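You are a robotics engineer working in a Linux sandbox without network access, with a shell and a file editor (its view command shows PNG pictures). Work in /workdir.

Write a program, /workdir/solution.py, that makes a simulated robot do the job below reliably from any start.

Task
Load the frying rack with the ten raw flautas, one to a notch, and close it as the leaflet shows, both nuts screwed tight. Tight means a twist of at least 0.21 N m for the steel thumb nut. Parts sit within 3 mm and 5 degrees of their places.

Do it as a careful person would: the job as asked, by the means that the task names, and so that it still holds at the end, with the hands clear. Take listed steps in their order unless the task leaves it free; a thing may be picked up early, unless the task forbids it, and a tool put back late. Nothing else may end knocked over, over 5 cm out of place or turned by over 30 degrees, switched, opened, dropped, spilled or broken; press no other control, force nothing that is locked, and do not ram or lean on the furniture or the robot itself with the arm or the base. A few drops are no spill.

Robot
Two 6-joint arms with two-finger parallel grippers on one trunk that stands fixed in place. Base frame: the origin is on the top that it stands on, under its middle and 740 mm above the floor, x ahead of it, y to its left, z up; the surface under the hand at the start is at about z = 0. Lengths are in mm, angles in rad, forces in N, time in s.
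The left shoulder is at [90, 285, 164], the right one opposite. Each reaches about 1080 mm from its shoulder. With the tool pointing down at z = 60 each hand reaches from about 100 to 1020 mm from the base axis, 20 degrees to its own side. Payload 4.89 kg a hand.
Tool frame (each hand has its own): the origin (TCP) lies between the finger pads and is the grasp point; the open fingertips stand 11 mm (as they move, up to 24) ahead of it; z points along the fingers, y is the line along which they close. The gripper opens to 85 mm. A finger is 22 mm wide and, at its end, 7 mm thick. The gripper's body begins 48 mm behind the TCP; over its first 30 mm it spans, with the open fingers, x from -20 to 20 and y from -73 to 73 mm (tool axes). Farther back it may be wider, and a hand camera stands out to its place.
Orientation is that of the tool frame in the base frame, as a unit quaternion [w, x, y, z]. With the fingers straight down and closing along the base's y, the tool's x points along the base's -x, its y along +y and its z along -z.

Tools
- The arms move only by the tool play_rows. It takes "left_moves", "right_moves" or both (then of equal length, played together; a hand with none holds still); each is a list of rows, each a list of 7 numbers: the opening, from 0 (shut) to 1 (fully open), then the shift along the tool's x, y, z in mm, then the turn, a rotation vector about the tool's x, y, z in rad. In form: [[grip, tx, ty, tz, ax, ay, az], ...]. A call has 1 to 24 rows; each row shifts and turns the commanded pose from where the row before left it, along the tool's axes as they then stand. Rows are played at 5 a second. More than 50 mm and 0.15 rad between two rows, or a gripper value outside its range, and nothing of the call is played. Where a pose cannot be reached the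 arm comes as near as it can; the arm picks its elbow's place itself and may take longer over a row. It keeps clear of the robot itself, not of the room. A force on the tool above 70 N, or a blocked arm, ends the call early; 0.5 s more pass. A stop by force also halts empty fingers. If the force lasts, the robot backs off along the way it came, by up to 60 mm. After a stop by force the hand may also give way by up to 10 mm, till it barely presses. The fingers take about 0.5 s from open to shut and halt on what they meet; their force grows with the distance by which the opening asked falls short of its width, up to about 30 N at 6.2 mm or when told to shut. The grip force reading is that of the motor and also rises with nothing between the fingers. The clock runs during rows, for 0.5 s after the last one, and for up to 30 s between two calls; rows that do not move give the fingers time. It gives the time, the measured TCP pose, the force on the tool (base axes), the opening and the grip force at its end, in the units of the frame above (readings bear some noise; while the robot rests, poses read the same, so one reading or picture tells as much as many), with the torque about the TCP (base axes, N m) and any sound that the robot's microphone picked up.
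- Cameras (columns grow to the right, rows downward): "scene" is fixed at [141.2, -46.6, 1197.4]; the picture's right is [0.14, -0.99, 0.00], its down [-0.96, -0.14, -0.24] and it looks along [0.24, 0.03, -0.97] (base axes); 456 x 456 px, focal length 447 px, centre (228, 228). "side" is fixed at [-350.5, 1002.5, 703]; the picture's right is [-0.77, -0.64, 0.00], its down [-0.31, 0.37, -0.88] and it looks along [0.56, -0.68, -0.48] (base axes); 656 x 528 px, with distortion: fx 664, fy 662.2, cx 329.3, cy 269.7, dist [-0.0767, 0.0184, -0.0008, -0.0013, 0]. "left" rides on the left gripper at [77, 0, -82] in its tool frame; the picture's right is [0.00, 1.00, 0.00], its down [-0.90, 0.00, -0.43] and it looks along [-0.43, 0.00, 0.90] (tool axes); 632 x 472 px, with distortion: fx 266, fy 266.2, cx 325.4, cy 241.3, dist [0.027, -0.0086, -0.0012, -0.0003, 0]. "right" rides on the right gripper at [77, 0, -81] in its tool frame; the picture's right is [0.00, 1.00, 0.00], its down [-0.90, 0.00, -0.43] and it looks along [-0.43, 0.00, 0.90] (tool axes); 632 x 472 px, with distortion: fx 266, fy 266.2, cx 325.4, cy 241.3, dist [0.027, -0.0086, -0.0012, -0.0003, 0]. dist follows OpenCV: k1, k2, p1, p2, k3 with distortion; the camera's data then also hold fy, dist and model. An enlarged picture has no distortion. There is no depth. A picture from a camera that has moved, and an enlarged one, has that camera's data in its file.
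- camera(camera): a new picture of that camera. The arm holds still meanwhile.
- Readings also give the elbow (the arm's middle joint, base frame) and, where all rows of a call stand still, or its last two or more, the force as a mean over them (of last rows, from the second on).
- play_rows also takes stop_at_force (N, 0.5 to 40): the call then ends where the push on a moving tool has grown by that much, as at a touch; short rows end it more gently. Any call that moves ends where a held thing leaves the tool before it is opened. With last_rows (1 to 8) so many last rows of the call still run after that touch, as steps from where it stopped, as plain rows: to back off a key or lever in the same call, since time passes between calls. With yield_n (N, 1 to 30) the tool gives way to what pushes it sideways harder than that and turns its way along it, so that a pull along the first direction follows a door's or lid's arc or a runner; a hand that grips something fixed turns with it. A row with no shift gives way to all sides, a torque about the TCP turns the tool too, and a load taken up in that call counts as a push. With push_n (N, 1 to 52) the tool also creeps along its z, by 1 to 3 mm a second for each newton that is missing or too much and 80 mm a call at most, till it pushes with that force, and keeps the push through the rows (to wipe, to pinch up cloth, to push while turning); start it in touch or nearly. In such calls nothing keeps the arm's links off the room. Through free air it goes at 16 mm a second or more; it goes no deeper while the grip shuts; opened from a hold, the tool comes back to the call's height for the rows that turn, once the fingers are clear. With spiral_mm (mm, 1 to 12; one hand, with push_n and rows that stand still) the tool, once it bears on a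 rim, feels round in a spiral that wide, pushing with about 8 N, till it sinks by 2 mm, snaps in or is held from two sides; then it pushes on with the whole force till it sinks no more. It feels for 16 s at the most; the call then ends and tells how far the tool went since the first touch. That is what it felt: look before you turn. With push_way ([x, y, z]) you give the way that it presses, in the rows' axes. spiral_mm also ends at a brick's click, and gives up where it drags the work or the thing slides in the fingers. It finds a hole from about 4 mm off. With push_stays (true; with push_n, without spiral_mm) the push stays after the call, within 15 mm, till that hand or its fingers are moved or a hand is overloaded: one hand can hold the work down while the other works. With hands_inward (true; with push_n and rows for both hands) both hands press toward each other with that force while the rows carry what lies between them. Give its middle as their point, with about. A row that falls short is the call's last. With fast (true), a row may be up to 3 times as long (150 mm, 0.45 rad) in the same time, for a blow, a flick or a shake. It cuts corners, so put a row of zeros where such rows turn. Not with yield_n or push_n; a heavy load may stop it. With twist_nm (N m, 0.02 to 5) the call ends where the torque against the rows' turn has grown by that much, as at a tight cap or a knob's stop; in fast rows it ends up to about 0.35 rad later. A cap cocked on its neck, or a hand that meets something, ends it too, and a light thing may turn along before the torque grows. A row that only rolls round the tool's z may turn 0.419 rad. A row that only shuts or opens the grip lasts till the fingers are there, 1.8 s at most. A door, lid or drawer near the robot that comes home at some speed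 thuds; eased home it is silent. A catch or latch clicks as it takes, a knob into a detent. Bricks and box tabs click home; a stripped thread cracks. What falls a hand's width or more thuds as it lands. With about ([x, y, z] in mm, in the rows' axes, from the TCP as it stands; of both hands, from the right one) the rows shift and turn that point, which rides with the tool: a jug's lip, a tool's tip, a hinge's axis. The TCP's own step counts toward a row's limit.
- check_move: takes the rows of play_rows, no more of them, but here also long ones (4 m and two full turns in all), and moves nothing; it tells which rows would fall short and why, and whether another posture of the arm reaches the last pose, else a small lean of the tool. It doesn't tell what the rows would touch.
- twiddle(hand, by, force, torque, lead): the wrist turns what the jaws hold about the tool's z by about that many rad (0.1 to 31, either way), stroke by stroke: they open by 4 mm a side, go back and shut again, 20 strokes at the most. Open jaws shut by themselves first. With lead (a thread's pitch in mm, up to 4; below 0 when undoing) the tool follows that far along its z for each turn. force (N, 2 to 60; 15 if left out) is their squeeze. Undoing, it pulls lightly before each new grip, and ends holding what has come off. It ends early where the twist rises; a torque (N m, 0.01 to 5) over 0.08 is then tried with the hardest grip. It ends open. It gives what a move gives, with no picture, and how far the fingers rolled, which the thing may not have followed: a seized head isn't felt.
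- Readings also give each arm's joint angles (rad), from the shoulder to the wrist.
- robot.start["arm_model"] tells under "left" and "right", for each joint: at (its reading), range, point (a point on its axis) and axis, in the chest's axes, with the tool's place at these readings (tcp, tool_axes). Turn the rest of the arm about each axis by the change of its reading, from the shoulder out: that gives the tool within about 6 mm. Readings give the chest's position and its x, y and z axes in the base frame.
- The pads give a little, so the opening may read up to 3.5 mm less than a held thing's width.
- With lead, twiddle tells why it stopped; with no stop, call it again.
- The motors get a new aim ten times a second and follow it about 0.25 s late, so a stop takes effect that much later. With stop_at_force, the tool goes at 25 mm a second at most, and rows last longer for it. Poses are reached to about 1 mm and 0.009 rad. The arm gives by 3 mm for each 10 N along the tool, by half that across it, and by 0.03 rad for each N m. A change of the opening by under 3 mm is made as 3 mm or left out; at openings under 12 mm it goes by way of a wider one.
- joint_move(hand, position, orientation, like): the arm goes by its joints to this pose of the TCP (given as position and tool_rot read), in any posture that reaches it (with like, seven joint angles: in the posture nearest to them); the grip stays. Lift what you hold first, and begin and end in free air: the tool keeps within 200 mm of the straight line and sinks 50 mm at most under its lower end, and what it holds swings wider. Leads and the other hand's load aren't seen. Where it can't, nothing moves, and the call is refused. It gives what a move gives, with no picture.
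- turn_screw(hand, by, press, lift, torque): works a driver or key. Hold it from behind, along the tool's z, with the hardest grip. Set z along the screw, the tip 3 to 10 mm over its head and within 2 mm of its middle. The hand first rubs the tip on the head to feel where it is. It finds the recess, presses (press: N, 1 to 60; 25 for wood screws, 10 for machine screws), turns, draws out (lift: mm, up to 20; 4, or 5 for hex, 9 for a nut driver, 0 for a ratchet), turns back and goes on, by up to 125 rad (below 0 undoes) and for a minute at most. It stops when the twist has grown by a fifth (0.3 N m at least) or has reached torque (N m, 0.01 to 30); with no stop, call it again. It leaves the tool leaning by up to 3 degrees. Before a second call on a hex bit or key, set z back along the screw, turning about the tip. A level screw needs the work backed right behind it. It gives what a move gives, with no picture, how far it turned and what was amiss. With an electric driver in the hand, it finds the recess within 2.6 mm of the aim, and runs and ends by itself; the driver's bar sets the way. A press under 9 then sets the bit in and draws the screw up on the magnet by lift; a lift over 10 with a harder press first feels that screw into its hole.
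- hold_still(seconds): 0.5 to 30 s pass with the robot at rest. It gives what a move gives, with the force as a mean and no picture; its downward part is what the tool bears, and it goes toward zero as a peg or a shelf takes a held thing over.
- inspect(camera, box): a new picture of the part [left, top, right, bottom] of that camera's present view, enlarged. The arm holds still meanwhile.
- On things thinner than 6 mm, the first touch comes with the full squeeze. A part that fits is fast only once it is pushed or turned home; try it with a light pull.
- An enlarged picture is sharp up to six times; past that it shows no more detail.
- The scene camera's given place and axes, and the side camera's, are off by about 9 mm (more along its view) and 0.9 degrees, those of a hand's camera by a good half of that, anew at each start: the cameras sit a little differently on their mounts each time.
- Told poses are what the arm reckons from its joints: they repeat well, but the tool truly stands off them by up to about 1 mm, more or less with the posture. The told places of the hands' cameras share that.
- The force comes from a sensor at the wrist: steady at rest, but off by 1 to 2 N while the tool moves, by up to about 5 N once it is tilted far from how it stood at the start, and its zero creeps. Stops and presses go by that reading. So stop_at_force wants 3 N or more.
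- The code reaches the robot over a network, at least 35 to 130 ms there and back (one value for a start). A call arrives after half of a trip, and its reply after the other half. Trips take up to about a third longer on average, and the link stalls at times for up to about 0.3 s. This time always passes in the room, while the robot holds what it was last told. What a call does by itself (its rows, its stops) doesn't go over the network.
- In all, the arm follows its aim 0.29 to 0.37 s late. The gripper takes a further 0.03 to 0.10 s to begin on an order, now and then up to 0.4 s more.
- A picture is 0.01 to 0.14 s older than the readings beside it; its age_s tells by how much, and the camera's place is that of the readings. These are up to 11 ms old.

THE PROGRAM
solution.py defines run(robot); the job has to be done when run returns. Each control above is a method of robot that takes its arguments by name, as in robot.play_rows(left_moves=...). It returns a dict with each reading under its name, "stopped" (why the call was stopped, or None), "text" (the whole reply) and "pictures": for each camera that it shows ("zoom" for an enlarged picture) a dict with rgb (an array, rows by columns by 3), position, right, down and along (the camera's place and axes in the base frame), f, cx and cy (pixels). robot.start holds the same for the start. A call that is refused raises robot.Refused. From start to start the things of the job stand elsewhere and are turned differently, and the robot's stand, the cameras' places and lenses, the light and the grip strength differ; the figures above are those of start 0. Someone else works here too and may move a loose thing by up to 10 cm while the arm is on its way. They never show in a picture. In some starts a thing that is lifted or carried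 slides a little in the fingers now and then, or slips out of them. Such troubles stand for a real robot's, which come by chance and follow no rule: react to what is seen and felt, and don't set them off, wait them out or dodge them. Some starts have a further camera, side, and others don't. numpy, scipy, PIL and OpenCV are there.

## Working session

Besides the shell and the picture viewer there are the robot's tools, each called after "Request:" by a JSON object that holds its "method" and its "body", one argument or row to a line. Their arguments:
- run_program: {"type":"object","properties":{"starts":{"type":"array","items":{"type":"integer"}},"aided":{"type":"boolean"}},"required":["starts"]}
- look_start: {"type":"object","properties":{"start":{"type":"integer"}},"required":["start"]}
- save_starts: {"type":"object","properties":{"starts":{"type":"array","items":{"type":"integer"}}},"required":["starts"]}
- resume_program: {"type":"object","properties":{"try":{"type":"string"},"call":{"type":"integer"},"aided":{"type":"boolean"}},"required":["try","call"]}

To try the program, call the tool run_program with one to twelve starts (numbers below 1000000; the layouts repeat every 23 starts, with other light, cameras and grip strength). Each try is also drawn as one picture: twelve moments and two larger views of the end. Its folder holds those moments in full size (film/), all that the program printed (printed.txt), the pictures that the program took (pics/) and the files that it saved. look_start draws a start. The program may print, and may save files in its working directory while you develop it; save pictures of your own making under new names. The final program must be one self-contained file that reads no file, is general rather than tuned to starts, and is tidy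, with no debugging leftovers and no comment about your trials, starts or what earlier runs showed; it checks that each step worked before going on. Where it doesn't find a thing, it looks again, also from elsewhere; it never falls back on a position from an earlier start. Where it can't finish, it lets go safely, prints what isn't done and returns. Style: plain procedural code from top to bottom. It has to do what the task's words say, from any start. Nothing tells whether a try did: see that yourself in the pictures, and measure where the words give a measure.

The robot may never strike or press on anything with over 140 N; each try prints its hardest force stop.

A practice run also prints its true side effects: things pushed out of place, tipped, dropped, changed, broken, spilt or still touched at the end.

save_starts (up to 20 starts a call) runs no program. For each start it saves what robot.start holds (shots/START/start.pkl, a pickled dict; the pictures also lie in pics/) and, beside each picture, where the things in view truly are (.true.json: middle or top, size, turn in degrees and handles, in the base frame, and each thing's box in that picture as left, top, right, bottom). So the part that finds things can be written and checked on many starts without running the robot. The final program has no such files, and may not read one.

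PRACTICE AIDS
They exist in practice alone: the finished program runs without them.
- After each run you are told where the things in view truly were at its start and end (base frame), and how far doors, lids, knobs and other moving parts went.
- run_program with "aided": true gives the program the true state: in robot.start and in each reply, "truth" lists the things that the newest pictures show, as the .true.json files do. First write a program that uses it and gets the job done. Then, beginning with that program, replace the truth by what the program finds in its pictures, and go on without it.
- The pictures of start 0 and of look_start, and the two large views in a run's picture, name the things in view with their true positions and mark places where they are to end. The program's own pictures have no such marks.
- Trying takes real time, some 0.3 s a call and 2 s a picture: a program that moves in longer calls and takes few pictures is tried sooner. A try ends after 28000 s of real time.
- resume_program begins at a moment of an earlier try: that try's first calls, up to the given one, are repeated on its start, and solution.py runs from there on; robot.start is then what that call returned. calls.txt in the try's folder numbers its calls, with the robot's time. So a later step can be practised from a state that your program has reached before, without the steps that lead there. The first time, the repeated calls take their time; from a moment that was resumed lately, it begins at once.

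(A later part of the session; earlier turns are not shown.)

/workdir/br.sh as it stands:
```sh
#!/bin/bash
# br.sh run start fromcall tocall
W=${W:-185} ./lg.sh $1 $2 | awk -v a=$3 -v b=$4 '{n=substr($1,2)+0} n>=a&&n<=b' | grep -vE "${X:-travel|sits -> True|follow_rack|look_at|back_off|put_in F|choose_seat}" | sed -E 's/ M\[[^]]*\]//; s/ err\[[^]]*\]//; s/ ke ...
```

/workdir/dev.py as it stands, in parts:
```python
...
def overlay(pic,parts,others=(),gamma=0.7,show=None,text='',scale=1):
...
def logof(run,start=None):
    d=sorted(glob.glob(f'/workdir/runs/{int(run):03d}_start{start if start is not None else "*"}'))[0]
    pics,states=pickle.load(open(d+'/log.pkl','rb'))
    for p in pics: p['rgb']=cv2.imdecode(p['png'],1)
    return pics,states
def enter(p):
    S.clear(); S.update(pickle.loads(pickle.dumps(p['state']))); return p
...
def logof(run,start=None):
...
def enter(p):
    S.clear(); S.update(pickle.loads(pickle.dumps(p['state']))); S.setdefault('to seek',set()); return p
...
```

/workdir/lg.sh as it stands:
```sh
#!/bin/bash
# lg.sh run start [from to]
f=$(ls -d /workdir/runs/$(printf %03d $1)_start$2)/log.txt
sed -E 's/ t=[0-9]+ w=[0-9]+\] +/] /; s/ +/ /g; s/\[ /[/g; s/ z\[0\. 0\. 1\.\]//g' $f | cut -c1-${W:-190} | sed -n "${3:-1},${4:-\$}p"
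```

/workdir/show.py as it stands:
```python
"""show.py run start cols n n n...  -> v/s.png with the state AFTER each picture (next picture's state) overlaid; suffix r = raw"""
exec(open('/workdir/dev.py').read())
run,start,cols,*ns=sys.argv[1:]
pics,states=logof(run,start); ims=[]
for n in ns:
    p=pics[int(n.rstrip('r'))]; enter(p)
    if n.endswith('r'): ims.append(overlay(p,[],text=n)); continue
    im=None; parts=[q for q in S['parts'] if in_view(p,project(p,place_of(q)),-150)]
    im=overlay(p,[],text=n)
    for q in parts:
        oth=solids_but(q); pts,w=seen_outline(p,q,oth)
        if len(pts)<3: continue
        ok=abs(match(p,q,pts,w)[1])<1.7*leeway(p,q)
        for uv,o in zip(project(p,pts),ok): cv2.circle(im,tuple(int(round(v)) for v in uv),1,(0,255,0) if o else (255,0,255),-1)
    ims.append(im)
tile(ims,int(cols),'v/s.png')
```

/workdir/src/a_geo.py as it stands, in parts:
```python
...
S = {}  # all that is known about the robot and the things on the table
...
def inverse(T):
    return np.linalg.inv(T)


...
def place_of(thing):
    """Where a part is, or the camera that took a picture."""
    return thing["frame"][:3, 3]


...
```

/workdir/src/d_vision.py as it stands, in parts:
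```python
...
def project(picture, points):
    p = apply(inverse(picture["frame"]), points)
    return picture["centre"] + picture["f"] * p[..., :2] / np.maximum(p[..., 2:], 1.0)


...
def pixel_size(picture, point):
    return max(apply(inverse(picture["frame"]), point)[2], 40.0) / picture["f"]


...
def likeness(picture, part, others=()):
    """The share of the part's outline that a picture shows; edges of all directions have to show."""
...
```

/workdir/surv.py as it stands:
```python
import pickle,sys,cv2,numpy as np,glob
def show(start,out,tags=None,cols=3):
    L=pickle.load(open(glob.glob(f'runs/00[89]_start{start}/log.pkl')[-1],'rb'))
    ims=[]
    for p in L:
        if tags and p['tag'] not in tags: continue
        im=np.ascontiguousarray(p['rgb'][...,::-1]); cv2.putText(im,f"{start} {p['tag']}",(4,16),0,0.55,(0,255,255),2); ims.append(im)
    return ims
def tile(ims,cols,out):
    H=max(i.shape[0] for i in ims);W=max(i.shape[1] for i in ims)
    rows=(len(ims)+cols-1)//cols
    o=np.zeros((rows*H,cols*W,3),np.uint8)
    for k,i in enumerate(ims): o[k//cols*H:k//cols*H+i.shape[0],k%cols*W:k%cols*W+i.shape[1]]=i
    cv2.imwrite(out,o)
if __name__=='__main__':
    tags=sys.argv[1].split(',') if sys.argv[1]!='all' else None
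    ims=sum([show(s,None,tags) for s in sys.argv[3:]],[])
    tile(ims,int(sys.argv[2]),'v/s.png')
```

```bash
cd /workdir && W=200 X='travel|sits -> True|look_at|back_off|put_in F' ./br.sh 36 203 540 700 | head -190
```

```text
[541] refit -> True [pic113] spacer[141.1 -299.7 13.7] yaw0.0 L0.67
[542] feel -> False at [164.6 -275.9 77.4] F[1.4 -0.6 0.4] w38.4 g0.0
[543] refit -> True [pic113, pic114] spacer[141.3 -299.6 14.7] yaw0.1 L0.59
[545] feel -> False at [148.8 -290.9 38.3] F[1.2 0. 0.2] w38.4 g0.0
[546] set_opening -> 0 None at [148.8 -290.9 38.2] F[1.1 0. 0.5] w20.4 g37.3
[548] choose_seat -> [F[-122. 0. 66.5], 0]
[551] follow_rack -> pic115 base[330. 80.2 0.6] yaw59. L0.63
[551] look_in_hand -> True pic115 [-1.63 0.1 26.04] rot[482. 0. -876.]
[552] feel -> False at [275.6 -16.9 166.2] F[0.8 -0.6 -0.5] w20.4 g37.9
[553] follow_rack -> pic116 base[330.6 80.6 0.6] yaw59. L0.82
[553] look_in_hand -> True pic116 [-1.75 0.12 26.08] rot[483. -0. -876.]
[555] feel -> False at [276.1 -16.4 154.5] F[1.5 0. 0. ] w20.4 g37.6
[556] feel -> False at [276.4 -16.4 150.3] F[1. -0.1 -0.5] w20.4 g37.7
[557] feel -> False at [276.2 -16.4 132. ] F[0.8 -0.5 -0.4] w20.4 g37.8
[558] feel -> True at [276.2 -16.2 128.2] F[0.5 -0.8 0.8] w20.4 g38.2
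[559] rub False at [276.4 -16.3 127. ] F[1.1 0.4 -0.2] w20.4 g38.1 [0.65 0.07 0.27]
[560] feel -> False at [276.4 -16.2 127.5] F[0.9 -0.1 -0.4] w20.4 g37.8
[561] feel -> False at [276.6 -16. 124.2] F[1.2 0.2 -0.1] w20.4 g38.0
[562] feel -> True at [276.2 -15.9 98.2] F[1.6 0.1 -1. ] w20.4 g38.2
[563] rub False at [276.5 -16.2 96.3] F[0.7 -0.2 -0.2] w20.4 g37.9 [0.76 0.05 -0.41]
[564] feel -> False at [276.5 -16.2 94.1] F[1.1 -0.2 -0.6] w20.4 g38.3
[565] feel -> True at [276.6 -16. 90.3] F[0.9 -0.4 0.4] w20.4 g38.1
[565] slide_down -> height -0.5
[566] set_opening -> 30 None at [276.6 -16. 90.3] F[0.6 0.1 -0.3] w29.5 g0.1
[567] ==== FILL spacer [122. 0. 66.5]
[568] follow_rack -> pic117 base[330.4 80.7 0.8] yaw59. L0.78
[568] ==== FILL spacer [122. 0. 66.5]
[569] set_opening -> 38 None at [276.3 -16.1 191.1] F[0.7 -0.1 -0.1] w37.7 g0.0
[570] choose_grip -> right [spacer[184.6 -109. 10.4] yaw1.1 z[1. 0.02 0. ] L0.78, T[199.4 -108.7 25.6] yaw0.02 lean[-0.02 0.9 ], 22]
[573] refit -> True [pic118] spacer[184.7 -108.9 9.6] yaw0.2 z[1. 0. 0.] L0.77
[574] feel -> False at [235. -108.8 53.7] F[0.5 0.6 -0.8] w37.7 g0.1
[575] refit -> True [pic118, pic119] spacer[185. -108.9 10. ] yaw0.3 z[1. 0. 0.] L0.77
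[577] feel -> False at [199.7 -109. 25.5] F[0.2 0.4 -0.3] w37.7 g0.0
[578] set_opening -> 0 None at [199.8 -109. 25.5] F[0.4 0.1 -0.3] w20.4 g38.0
[580] choose_seat -> [F[122. 0. 66.5], 2]
[583] follow_rack -> pic120 base[331.2 82.3 0.4] yaw59. L0.89
[583] look_in_hand -> True pic120 [-5.16 0.04 26.01] rot[-712. 0. -702.]
[584] feel -> False at [382.6 167.6 157.4] F[-1.7 1.4 1.8] w20.4 g38.2
[585] follow_rack -> pic121 base[331.5 82.4 0.5] yaw59. L0.93
[585] look_in_hand -> True pic121 [-5.23 0.07 25.81] rot[-711. 0. -703.]
[587] feel -> False at [383. 168. 145.1] F[-1.8 1.4 2.1] w20.4 g38.0
[588] feel -> True at [383. 168. 144.7] F[-1.9 1.4 3.1] w20.4 g37.4
[589] rub False at [383.3 167.7 144.6] F[-1.7 1.8 5.4] w20.4 g38.2 [0.34 -0.44 1.39]
[590] rub False at [382.9 169.1 143.1] F[1. 3.7 2.1] w20.4 g37.7 [-0.06 0.96 -0.11]
[591] feel -> False at [383.7 169.3 141.5] F[-0.2 3.5 3. ] w20.4 g37.8
[592] feel -> True at [383.6 169.1 140.3] F[-1.7 1.2 1.4] w20.4 g37.7
[593] rub False at [384.1 169.3 138.7] F[0.2 5. 2.1] w20.4 g38.3 [0.78 0.84 -0.29]
[594] feel -> True at [383.9 169.3 138.6] F[-0.2 4.5 1.6] w20.4 g38.3
[595] rub False at [384.4 169.8 136.6] F[-1.3 2.5 2.1] w20.4 g37.9 [0.81 0.86 -0.75]
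[596] feel -> True at [384.4 169.9 136.3] F[-2.3 1.4 1.3] w20.4 g38.2
[597] rub False at [383.9 169.9 135. ] F[-1.5 4.1 2.1] w20.4 g37.8 [0.23 0.78 0.19]
[598] feel -> True at [384.9 170. 131.7] F[-1.7 1.2 1.9] w20.4 g37.9
[599] rub False at [384.1 170.3 131.8] F[1.5 6. 5. ] w20.4 g37.6 [0.37 0.81 1.5 ]
[600] rub False at [384.2 170.4 131.4] F[-1.4 5. 3.1] w20.4 g37.9 [0.47 0.91 1.1 ]
[601] feel -> True at [384.1 170.4 131.3] F[-1.2 1.9 3.3] w20.4 g37.6
[602] rub False at [384.4 170.3 131. ] F[0.9 3. 5.3] w20.4 g37.3 [0.6 0.33 1.08]
[603] rub False at [384.4 170.3 130.9] F[0.3 3. 5.5] w20.4 g38.1 [0.6 0.33 0.98]
[604] rub False at [384.2 170.5 130.6] F[-1.1 1. 3. ] w20.4 g37.9 [0.4 0.53 0.68]
[605] feel -> True at [384.2 170.4 130.5] F[-1. 2. 2.9] w20.4 g37.5
[606] rub False at [384.1 170.8 129.8] F[-1.8 4.4 2.5] w20.4 g37.8 [0.19 0.83 0.68]
[607] feel -> True at [384.2 170.8 129.6] F[-1.7 1.7 2.7] w20.4 g37.6
[608] rub False at [384.8 170.5 128.7] F[0.8 2.7 3.4] w20.4 g37.4 [0.87 0.12 0.48]
[609] feel -> True at [384.8 170.4 128.4] F[-1.6 1.2 2.4] w20.4 g37.9
[610] rub False at [384.9 170.3 128.3] F[1. 2.7 5.1] w20.4 g38.3 [0.63 -0.29 1.28]
[611] rub False at [384.4 170.6 127.9] F[-1.3 3. 3.3] w20.4 g38.2 [0.13 0.01 0.88]
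[612] feel -> True at [384.4 170.6 127.8] F[-2.1 0.5 2.9] w20.4 g37.8
[613] rub False at [384.2 171. 126.1] F[-2.6 -1.6 1. ] w20.4 g37.8 [-0.15 0.17 -0.25]
[614] feel -> True at [384.3 170.7 126.9] F[-1.8 2.1 2.1] w20.4 g37.7
[615] rub False at [384.4 170.9 125.5] F[-1.2 2.5 2.7] w20.4 g38.0 [0.12 0.39 -0.02]
[616] feel -> True at [384.7 170.7 125.2] F[-1.6 2. 2.5] w20.4 g37.6
[616] slide_down raised Setback the spacer catches on a post
[616] put_in raised Setback the spacer catches on a post
[618] ==== FILL spacer [122. 0. 66.5]
[619] choose_seat -> [F[122. 0. 66.5], 0]
[623] follow_rack -> pic122 base[331.1 81.1 0.5] yaw59. L0.71
[623] look_in_hand -> True pic122 [-1.99 0.09 19.86] rot[-701. 0. -713.]
[624] feel -> False at [386.7 199.9 155.3] F[1.3 -0.6 1.4] w20.4 g37.4
[625] follow_rack -> pic123 base[331.2 81.1 0.6] yaw59. L0.67
[625] look_in_hand -> True pic123 [-4.17 0.11 24.02] rot[-711. 0. -703.]
[627] feel -> False at [384.2 204. 145. ] F[2. -0.6 3.3] w20.4 g37.5
[628] feel -> True at [384.2 204.1 145. ] F[1.7 -0.3 3.1] w20.4 g38.3
[629] rub False at [384.2 203.7 144.9] F[2.4 -1.1 5.2] w20.4 g37.9 [0.53 0.27 1.42]
[630] rub False at [384.7 202.5 143.2] F[1.2 -6.5 4.3] w20.4 g38.1 [1.03 -0.93 -0.28]
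[631] rub False at [384.7 202.2 142.7] F[3.7 -5. 0.4] w20.4 g37.6 [1.03 -1.23 -0.78]
[632] feel -> True at [384.9 202.4 141.9] F[1.7 -4.2 2.1] w20.4 g37.6
[633] rub False at [385.4 202.1 141. ] F[1.5 -7.6 3.1] w20.4 g37.9 [1.44 -0.81 0.56]
[634] feel -> False at [385.3 202. 141. ] F[2.1 -3.5 0.8] w20.4 g37.6
[635] feel -> True at [385.1 201.9 139.1] F[1.8 -0.9 1.1] w20.4 g37.3
[636] rub False at [385.2 201.9 136.9] F[1.8 -4. 1.8] w20.4 g38.0 [1.22 -0.18 -0.56]
[637] feel -> True at [385.3 201.7 133.7] F[1.1 -3.9 0.6] w20.4 g37.9
[638] rub False at [385. 201.7 132.8] F[3.8 -2.6 1.6] w20.4 g37.5 [0.96 0.01 0.6 ]
[639] feel -> True at [385.5 201.4 130.5] F[1.8 -3.7 -0.4] w20.4 g37.3
[640] rub False at [385.4 201.3 128.9] F[2. -3.9 0.4] w20.4 g37.9 [1.06 -0.16 -0.1 ]
[641] feel -> True at [385.7 201.3 126.3] F[2. -3.6 0.7] w20.4 g37.8
[642] rub False at [384.4 200.8 125.2] F[2.6 -3.4 2.3] w20.4 g38.1 [-0.03 -0.27 0.4 ]
[643] feel -> True at [385. 200.7 124.3] F[1.8 -0.8 1.6] w20.4 g37.8
[644] rub False at [385. 200.7 122.9] F[2.8 -0.6 1.3] w20.4 g37.9 [0.42 -0.05 0.12]
[645] feel -> False at [384.8 200.6 122.7] F[1.5 -1.5 1.6] w20.4 g37.6
[646] feel -> True at [384.9 200.4 122.4] F[1. 0.2 1.8] w20.4 g37.8
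[647] rub False at [385.2 200.6 121.4] F[1.5 -0.1 1.6] w20.4 g37.7 [0.44 -0.16 0.57]
[648] feel -> True at [385.2 200.5 120.9] F[1.4 -1.9 3. ] w20.4 g38.1
[649] rub False at [385. 200.4 119.6] F[-0.9 -1.7 2.9] w20.4 g37.5 [0.21 -0.43 0.27]
[650] feel -> True at [384.9 200.4 119.5] F[0.9 -1.3 2.7] w20.4 g37.8
[651] rub False at [385.2 200.4 118.4] F[2.3 -1.2 2.2] w20.4 g37.6 [0.68 -0.31 0.42]
[652] feel -> True at [385.2 200.4 118.4] F[1.7 -0.8 2.4] w20.4 g38.0
[653] rub False at [385. 200.3 118.4] F[1.8 -0.6 5. ] w20.4 g37.5 [0.36 -0.35 1.51]
[654] rub False at [385. 200.4 118.3] F[1.6 -0.6 5.1] w20.4 g37.8 [0.36 -0.25 1.41]
[655] rub False at [385.6 200.7 118.3] F[3.6 -0.5 4.8] w20.4 g37.3 [0.96 0.05 1.41]
[656] rub False at [384.9 200.3 118.3] F[2. -0.3 5.1] w20.4 g37.6 [0.26 -0.35 1.41]
[656] slide_down raised Setback the spacer catches on a post
[656] put_in raised Setback the spacer catches on a post
[658] ==== FILL spacer [122. 0. 66.5]
[658] find_rack
[663] candidates -> base 0: [331. 82. 2.]0.58 [373. 152. 0.]0.40 [352. 117. 1.]0.38 [311. 47. 4.]0.36 [319. 89. 3.]0.22
[663] find_rack -> base[331.2 82. 0. ] yaw59.3 L0.00
[664] choose_seat -> [F[122. 0. 66.5], 2]
[668] follow_rack -> pic125 base[331.2 81.5 0.4] yaw59. L0.69
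[668] look_in_hand -> True pic125 [1.22 0.12 18.77] rot[-661. 0. -750.]
[669] feel -> False at [388.4 196.8 157.5] F[1.1 -0.5 1.1] w20.4 g38.0
[670] follow_rack -> pic126 base[331.1 81.5 0.5] yaw59. L0.65
[670] look_in_hand -> True pic126 [-2.04 0.15 25.84] rot[-726. 0. -688.]
[672] feel -> False at [383.8 203.8 146.6] F[1.4 -0.5 2.6] w20.4 g37.8
[673] feel -> True at [383.7 203.8 146.6] F[1.5 -0.4 2.6] w20.4 g37.8
[674] rub False at [384. 203.3 146.5] F[1.6 -1.5 4.8] w20.4 g37.6 [0.48 -0.53 1.36]
[675] rub False at [383.7 203.4 146.3] F[1.7 -3.8 5.7] w20.4 g38.3 [0.18 -0.43 1.16]
[676] rub False at [383.5 203.4 146.4] F[0.5 -2.4 5.5] w20.4 g37.7 [-0.02 -0.43 1.26]
[677] rub False at [384. 203.3 146.3] F[2. -3.7 5.9] w20.4 g37.6 [0.48 -0.53 1.16]
[678] rub False at [384.8 202.5 145.1] F[4.4 -6. 2.6] w20.4 g37.5 [1.28 -1.33 -0.04]
[679] feel -> True at [385. 202.6 143.9] F[1.4 -1.1 0.7] w20.4 g37.8
[680] rub False at [384.9 202. 142.8] F[1.4 -0.7 1.1] w20.4 g38.0 [1.07 -1.2 0.33]
[681] feel -> False at [384.9 202. 142.8] F[1.1 -0.7 1.3] w20.4 g37.8
[682] feel -> True at [385.3 201.3 134.3] F[1.8 -1.3 1.5] w20.4 g38.0
[683] rub False at [385.4 201.2 133. ] F[4.3 -8.9 3.2] w20.4 g37.9 [1.62 -2. 0.08]
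[684] rub False at [384.7 201.2 132.9] F[5.1 -8.7 3.4] w20.4 g37.7 [0.92 -2. -0.02]
[685] rub False at [385.3 201.5 132.8] F[4.1 -9.2 3.4] w20.4 g37.7 [1.52 -1.7 -0.12]
[686] rub False at [385.1 201.5 133. ] F[5. -8.9 3.3] w20.4 g38.1 [1.32 -1.7 0.08]
[687] rub False at [384.9 201.1 132.8] F[2.1 -9.1 3.1] w20.4 g38.0 [1.12 -2.1 -0.12]
[688] rub False at [385.2 201.4 132.8] F[4.4 -9.2 1.2] w20.4 g37.9 [1.42 -1.8 -0.12]
[689] feel -> True at [385.2 201.4 132.8] F[4.3 -3.8 2.5] w20.4 g38.1
[690] rub False at [383.9 202.4 132.5] F[4.9 -10. 5.7] w20.4 g38.1 [-0.19 0.22 1.09]
[691] rub False at [384.4 202.4 131.7] F[4.7 -10.1 3.7] w20.4 g37.8 [0.31 0.22 0.29]
[692] rub False at [383.8 202.3 131.1] F[4.2 -10. 3.5] w20.4 g37.4 [-0.29 0.12 -0.31]
[693] rub False at [383.6 202.2 131. ] F[2.5 -10.8 3.7] w20.4 g37.7 [-0.49 0.02 -0.41]
[693] slide_down raised Setback the spacer catches on a post
[693] put_in raised Setback the spacer catches on a post
[695] ==== FILL spacer [122. 0. 66.5]
[695] set_down
[696] look_in_hand -> True pic127 [1.27 0.13 19.42] rot[-714. 0. -701.]
[696] set_down raised GiveUp there is no free spot for the spacer
[696] set_down
[697] look_in_hand -> True pic128 [1.3 0.1 19.41] rot[-714. 0. -700.]
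[697] set_down raised GiveUp there is no free spot for the spacer
[697] JOB ENDED
```

```bash
cd /workdir && ls runs/036_start203 runs/036_start203/film; cat runs/036_start203/printed.txt; cat dev.py
```

```text
runs/036_start203:
calls.txt
film
film.png
log.pkl
log.txt
pics
printed.txt
solution.py

runs/036_start203/film:
00_0s.png
01_36s.png
02_79s.png
03_138s.png
04_193s.png
05_269s.png
06_375s.png
07_519s.png
08_678s.png
09_838s.png
10_981s.png
11_1145s.png
Trying again: the flauta left the fingers
Trying again: the flauta isn't where it was
Trying again: the flauta left the fingers
Trying again: the spacer catches on a post
Trying again: the spacer catches on a post
Trying again: the spacer catches on a post
Stopped, as there is no free spot for the spacer. Not yet in place: spacer, grid, handle, nut, nut.
The hands aren't clear: there is no free spot for the spacer
"""offline helpers: exec the modules, load pictures, draw overlays"""
import glob,pickle,sys,time
for f in sorted(glob.glob('/workdir/src/[a-y]_*.py')): exec(compile(open(f).read(),f,'exec'))
from surv import tile
np.set_printoptions(precision=2,suppress=True,linewidth=170)
def raw(p,c=np.zeros(6)):
    T=np.eye(4); T[:3,:3]=Rotation.from_matrix(np.stack([p['right'],p['down'],p['along']],1)).as_matrix(); T[:3,3]=p['position']
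    return (dict(rgb=p['rgb'],frame=T@shift(*c[:3])@turn(*c[3:]),f=p['f'],centre=np.array([p['cx'],p['cy']])-0.5,hands=[],tag=p.get('tag')))
def survey_pics(start):
    return {p['tag']:p for p in pickle.load(open(sorted(glob.glob(f'/workdir/runs/00[89]_start{start}/log.pkl'))[-1],'rb'))}
def overlay(pic,parts,others=(),gamma=0.7,show=None,text='',scale=1):
    im=np.ascontiguousarray((255*(pic['rgb'][...,::-1]/255.)**gamma).astype(np.uint8))
    if scale!=1: im=cv2.resize(im,None,fx=scale,fy=scale,interpolation=cv2.INTER_CUBIC)
    P=lambda q: tuple(int(round(v)) for v in (q+0.5)*scale-0.5)
    if show:
        for q in edges(pic,dict(parts[0],kind=show) if parts else dict(kind=show,frame=shift(*centre_of(pic))))['pixels']: u,v=P(q); im[min(v,im.shape[0]-1),min(u,im.shape[1]-1)]=(255,255,0)
    for part in parts:
        pts,w=seen_outline(pic,part,others)
        if not len(pts): continue
        m=match(pic,part,pts,w)[1]; ok=abs(m)<1.7*leeway(pic,part)
        for q,o in zip(project(pic,pts),ok): cv2.circle(im,P(q),1,(0,255,0) if o else (255,0,255),-1)
        cv2.putText(im,f"{part['kind'][:3]} {likeness(pic,part,others):.2f}",P(project(pic,part['frame'][:3,3])+[12,-12]),0,0.45,(0,255,255),1)
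    cv2.putText(im,text,(4,16),0,0.55,(0,255,255),2)
    return im
def pose(part):
    F=part['frame']; return f"{part['kind']} {F[:3,3].round(1)} yaw {np.degrees(heading(F)):.1f} z-axis {F[:3,2].round(2)} like {part.get('likeness',0):.2f}"
def calibrated(s,run='010'):
    r,LOG=pickle.load(open(f'/workdir/runs/{run}_start{s}/log.pkl','rb')); cal=pickle.load(open(f'/workdir/v/cal{s}.pkl','rb'))
    out=[]
    for p in LOG:
        x=cal[p['hand']]; out.append(dict(p,frame=p['tool']@CAMERA@shift(*x[:3])@turn(*x[3:6])))
    return dict(r,frame=flat(*cal['right'][6:10])),out
def centre_of(p,z=0): return on_level(p,np.array([315.5,235.5]),z)
def logof(run,start=None):
    d=sorted(glob.glob(f'/workdir/runs/{int(run):03d}_start{start if start is not None else "*"}'))[0]
    pics,states=pickle.load(open(d+'/log.pkl','rb'))
    for p in pics: p['rgb']=cv2.imdecode(p['png'],1)
    return pics,states
def enter(p):
    S.clear(); S.update(pickle.loads(pickle.dumps(p['state']))); return p
def ortho(p,F,u0,u1,v0,v1,res,grid=10,gamma=0.8):
    """rectify onto the x-y plane of frame F (x to the right, y up)"""
    X,Y=np.meshgrid(np.arange(u0,u1,res),np.arange(v1,v0,-res))
    uv=project(p,apply(F,np.stack([X,Y,0*X],-1).reshape(-1,3))).reshape(*X.shape,2).astype(np.float32)
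    im=cv2.remap(np.ascontiguousarray((255*(p['rgb'][...,::-1]/255.)**gamma).astype(np.uint8)),uv[...,0],uv[...,1],cv2.INTER_CUBIC)
    for x in np.arange(np.ceil(u0/grid)*grid,u1,grid):
        for y in np.arange(np.ceil(v0/grid)*grid,v1,grid): cv2.circle(im,(int(round((x-u0)/res)),int(round((v1-y)/res))),1,(0,255,0),-1)
        if round(x/grid)%2==0: cv2.putText(im,'%d'%x,(int((x-u0)/res)-8,12),0,0.4,(0,255,255),1)
    for y in np.arange(np.ceil(v0/grid)*grid,v1,grid):
        if round(y/grid)%2==0: cv2.putText(im,'%d'%y,(0,int((v1-y)/res)+4),0,0.4,(0,255,255),1)
    return im
class Lazy:
    """the pictures of a try, loaded one at a time"""
    def __init__(self,d): self.d=d; self.n=len(glob.glob(d+'/[0-9]*.pkl'))
    def __len__(self): return self.n
    def __getitem__(self,i):
        if isinstance(i,slice): return (self[k] for k in range(*i.indices(self.n)))
        if i>=self.n: raise IndexError
        p=pickle.load(open(f'{self.d}/{i%self.n}.pkl','rb')); p['rgb']=cv2.imdecode(p.pop('png'),1); return p
def logof(run,start=None):
    import os
    d=sorted(glob.glob(f'/workdir/runs/{int(run):03d}_start{start if start is not None else "*"}'))[0]
    c='/tmp/cache/'+d.split('/')[-1]
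    if not os.path.exists(c+'/states.pkl'):
        os.makedirs(c,exist_ok=True); pics,states=pickle.load(open(d+'/log.pkl','rb'))
        for i,p in enumerate(pics): pickle.dump(p,open(f'{c}/{i}.pkl','wb'))
        pickle.dump(states,open(c+'/states.pkl','wb')); del pics
    return Lazy(c),pickle.load(open(c+'/states.pkl','rb'))
def enter(p):
    S.clear(); S.update(pickle.loads(pickle.dumps(p['state']))); S.setdefault('to seek',set()); return p
def add_board(x,y,yaw): S['parts'].append(dict(kind='board',frame=flat(x,y,0,np.radians(yaw))))
```

```bash
cd /workdir && python3 show.py 36 203 3 120 121r 121 122 123 125 126 127 127r
```

```text
(no output)
```

View /workdir/v/s.png

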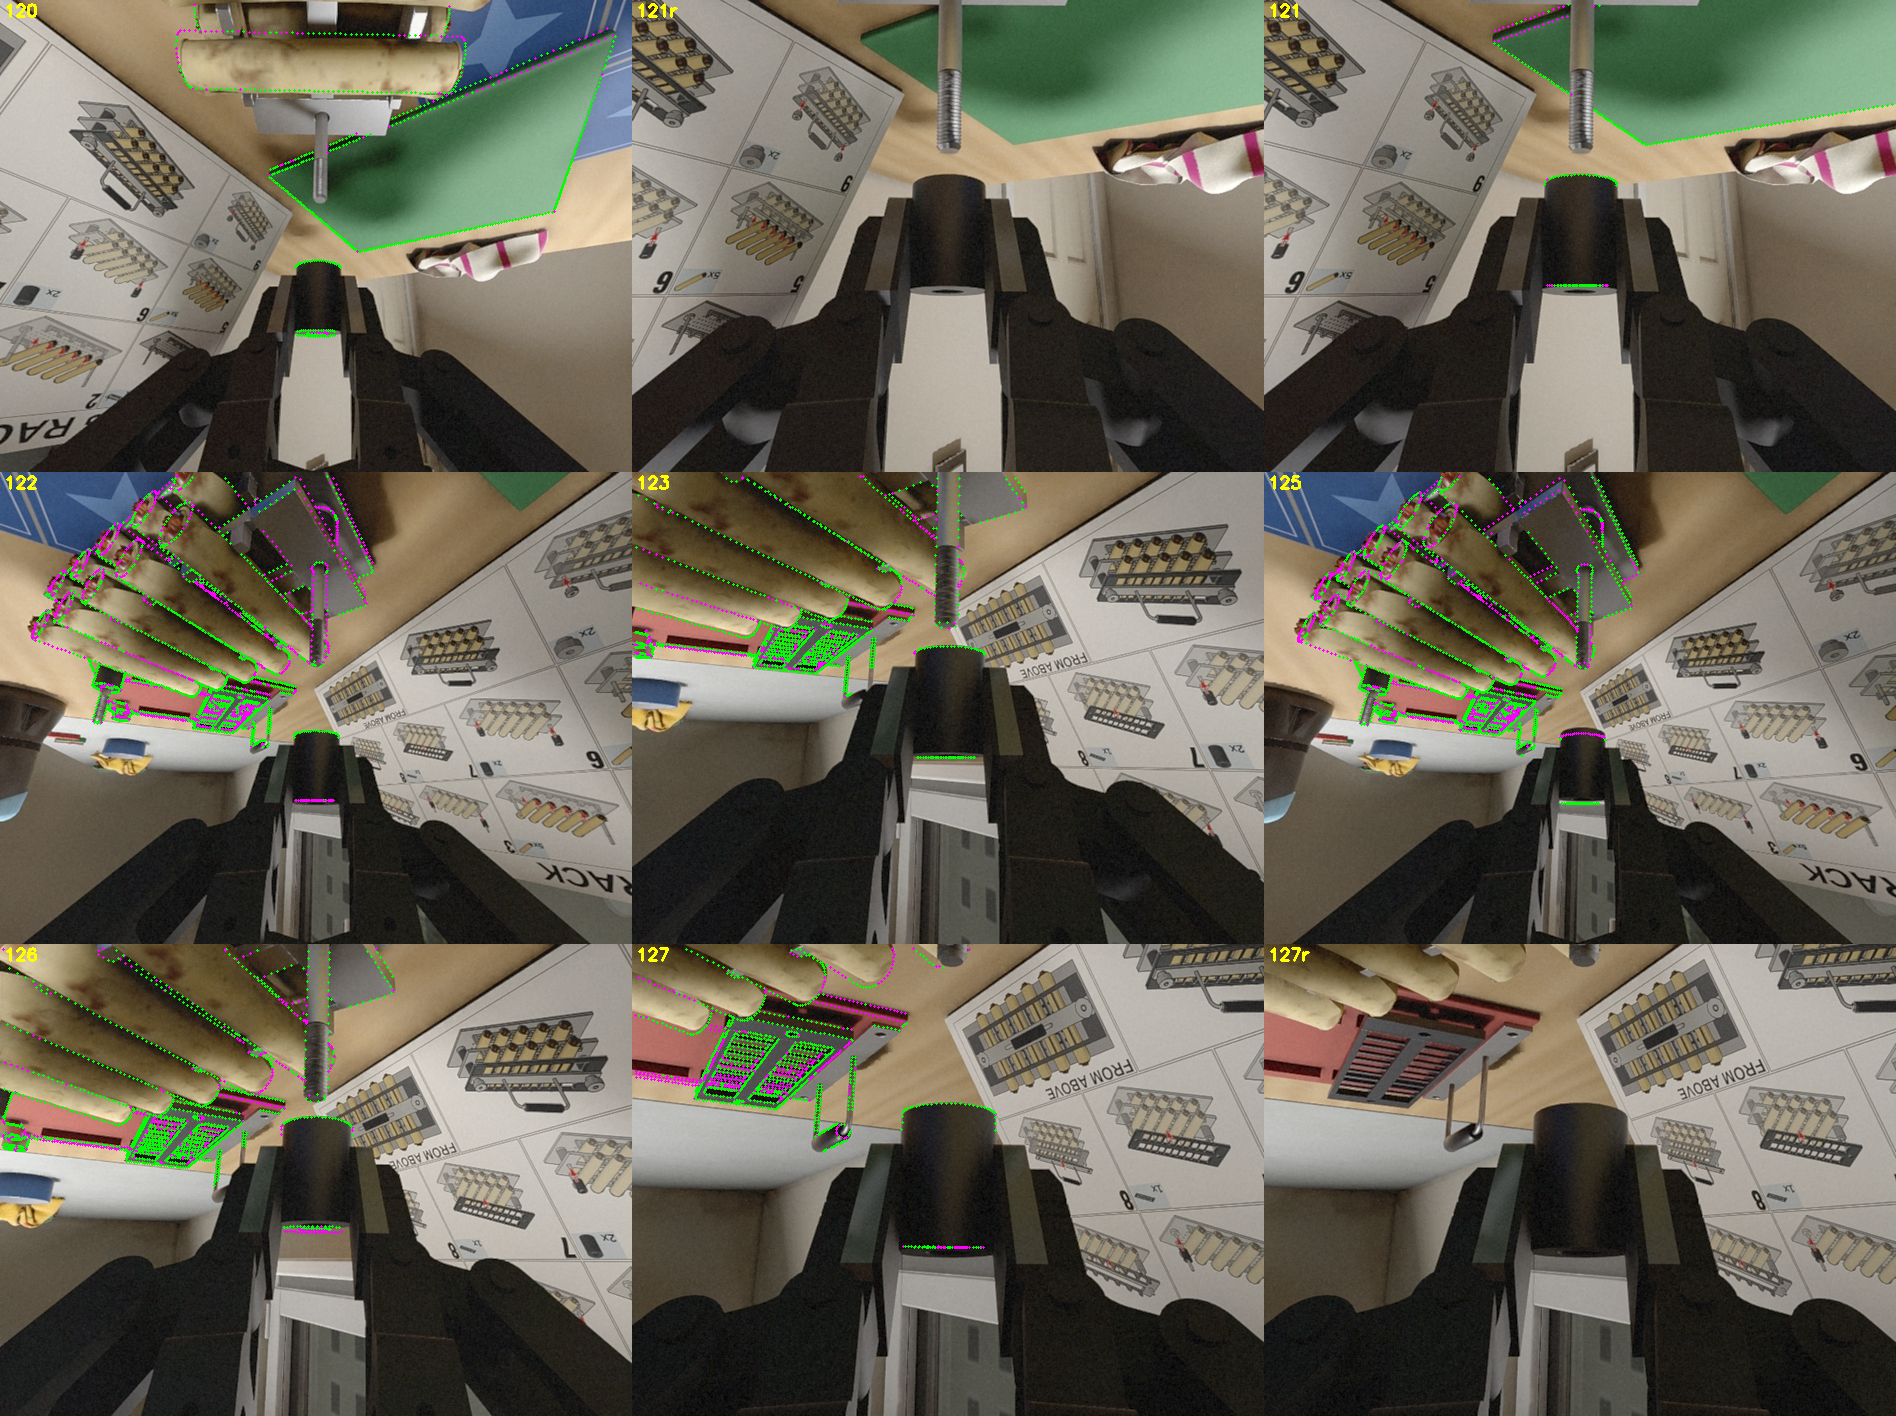

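```bash
cd /workdir && grep look_in_hand runs/036_start203/log.txt | sed -n '/pic115/,$p' | cut -c1-200; cat > /tmp/t1.py <<'E'
exec(open('/workdir/dev.py').read())
pics,states=logof(36,203)
ims=[]
for n in (120,121,123,127):
    p=enter(pics[n]); part=S['held']
    print(n,part['in hand'][:3,3],part['in hand'][:3,2], p['tool'][:3,3], (inverse(p['tool'])@part['frame'])[:3,3])
    if n==120: first=part['in hand'].copy()
    for ih in (first,part['in hand']):
        q=dict(part,frame=p['tool']@ih)
        im=overlay(p,[q],scale=4,gamma=0.55,show='spacer')
        c=((project(p,place_of(q))+0.5)*4).astype(int)
        r=int(22/pixel_size(p,place_of(q))*4)
        im=cv2.resize(im[max(c[1]-r,0):c[1]+r,c[0]-r:c[0]+r],(470,470),interpolation=cv2.INTER_AREA)
        cv2.putText(im,'%d %.2f'%(n,likeness(p,q)),(4,16),0,0.55,(0,255,255),2)
        ims.append(im)
cv2.imwrite('v/s.png',np.vstack([np.hstack(ims[:4]),np.hstack(ims[4:])]))
E
python3 /tmp/t1.py
```

```text
[551 t=826 w=1036]    look_in_hand -> True pic115 [-1.63  0.1  26.04] rot[ 482.    0. -876.] kept 0.85 slid 0.82 [-2.26  0.11 26.88]
[553 t=829 w=1042]    look_in_hand -> True pic116 [-1.75  0.12 26.08] rot[ 483.   -0. -876.] kept 0.88 slid 0.88 [-2.01  0.12 26.44]
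[583 t=882 w=1130]    look_in_hand -> True pic120 [-5.16  0.04 26.01] rot[-712.    0. -702.] kept 0.65 slid 0.85 [-5.16  0.04 26.01]
[585 t=886 w=1137]    look_in_hand -> True pic121 [-5.23  0.07 25.81] rot[-711.    0. -703.] kept 0.78 slid 0.79 [-4.97  0.05 25.52]
[623 t=966 w=1358]    look_in_hand -> True pic122 [-1.99  0.09 19.86] rot[-701.    0. -713.] kept 0.40 slid 0.70 [-1.99  0.09 19.86]
[625 t=970 w=1364]    look_in_hand -> True pic123 [-4.17  0.11 24.02] rot[-711.    0. -703.] kept 0.69 slid 0.84 [-4.17  0.11 24.02]
[668 t=1064 w=1596]    look_in_hand -> True pic125 [ 1.22  0.12 18.77] rot[-661.    0. -750.] kept 0.41 slid 0.79 [ 1.22  0.12 18.77]
[670 t=1068 w=1602]    look_in_hand -> True pic126 [-2.04  0.15 25.84] rot[-726.    0. -688.] kept 0.51 slid 0.84 [-2.04  0.15 25.84]
[696 t=1131 w=1778]    look_in_hand -> True pic127 [ 1.27  0.13 19.42] rot[-714.    0. -701.] kept 0.56 slid 0.80 [ 1.27  0.13 19.42]
[697 t=1131 w=1786]    look_in_hand -> True pic128 [ 1.3   0.1  19.41] rot[-714.    0. -700.] kept 0.83 slid 0.83 [ 1.36  0.1  19.36]
120 [-2.92  0.   21.23] [-0.62  0.   -0.78] [384.9 171.7 188. ] [-2.91 -0.05 21.23]
121 [-5.16  0.04 26.01] [-0.71  0.   -0.7 ] [382.6 167.6 157.4] [-5.1  -0.01 26.02]
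123 [-1.99  0.09 19.86] [-0.7   0.   -0.71] [386.7 199.9 155.3] [-1.99  0.08 19.86]
127 [-2.04  0.15 25.84] [-0.73  0.   -0.69] [382.6 204.6 189.6] [-2.04  0.14 25.84]
```

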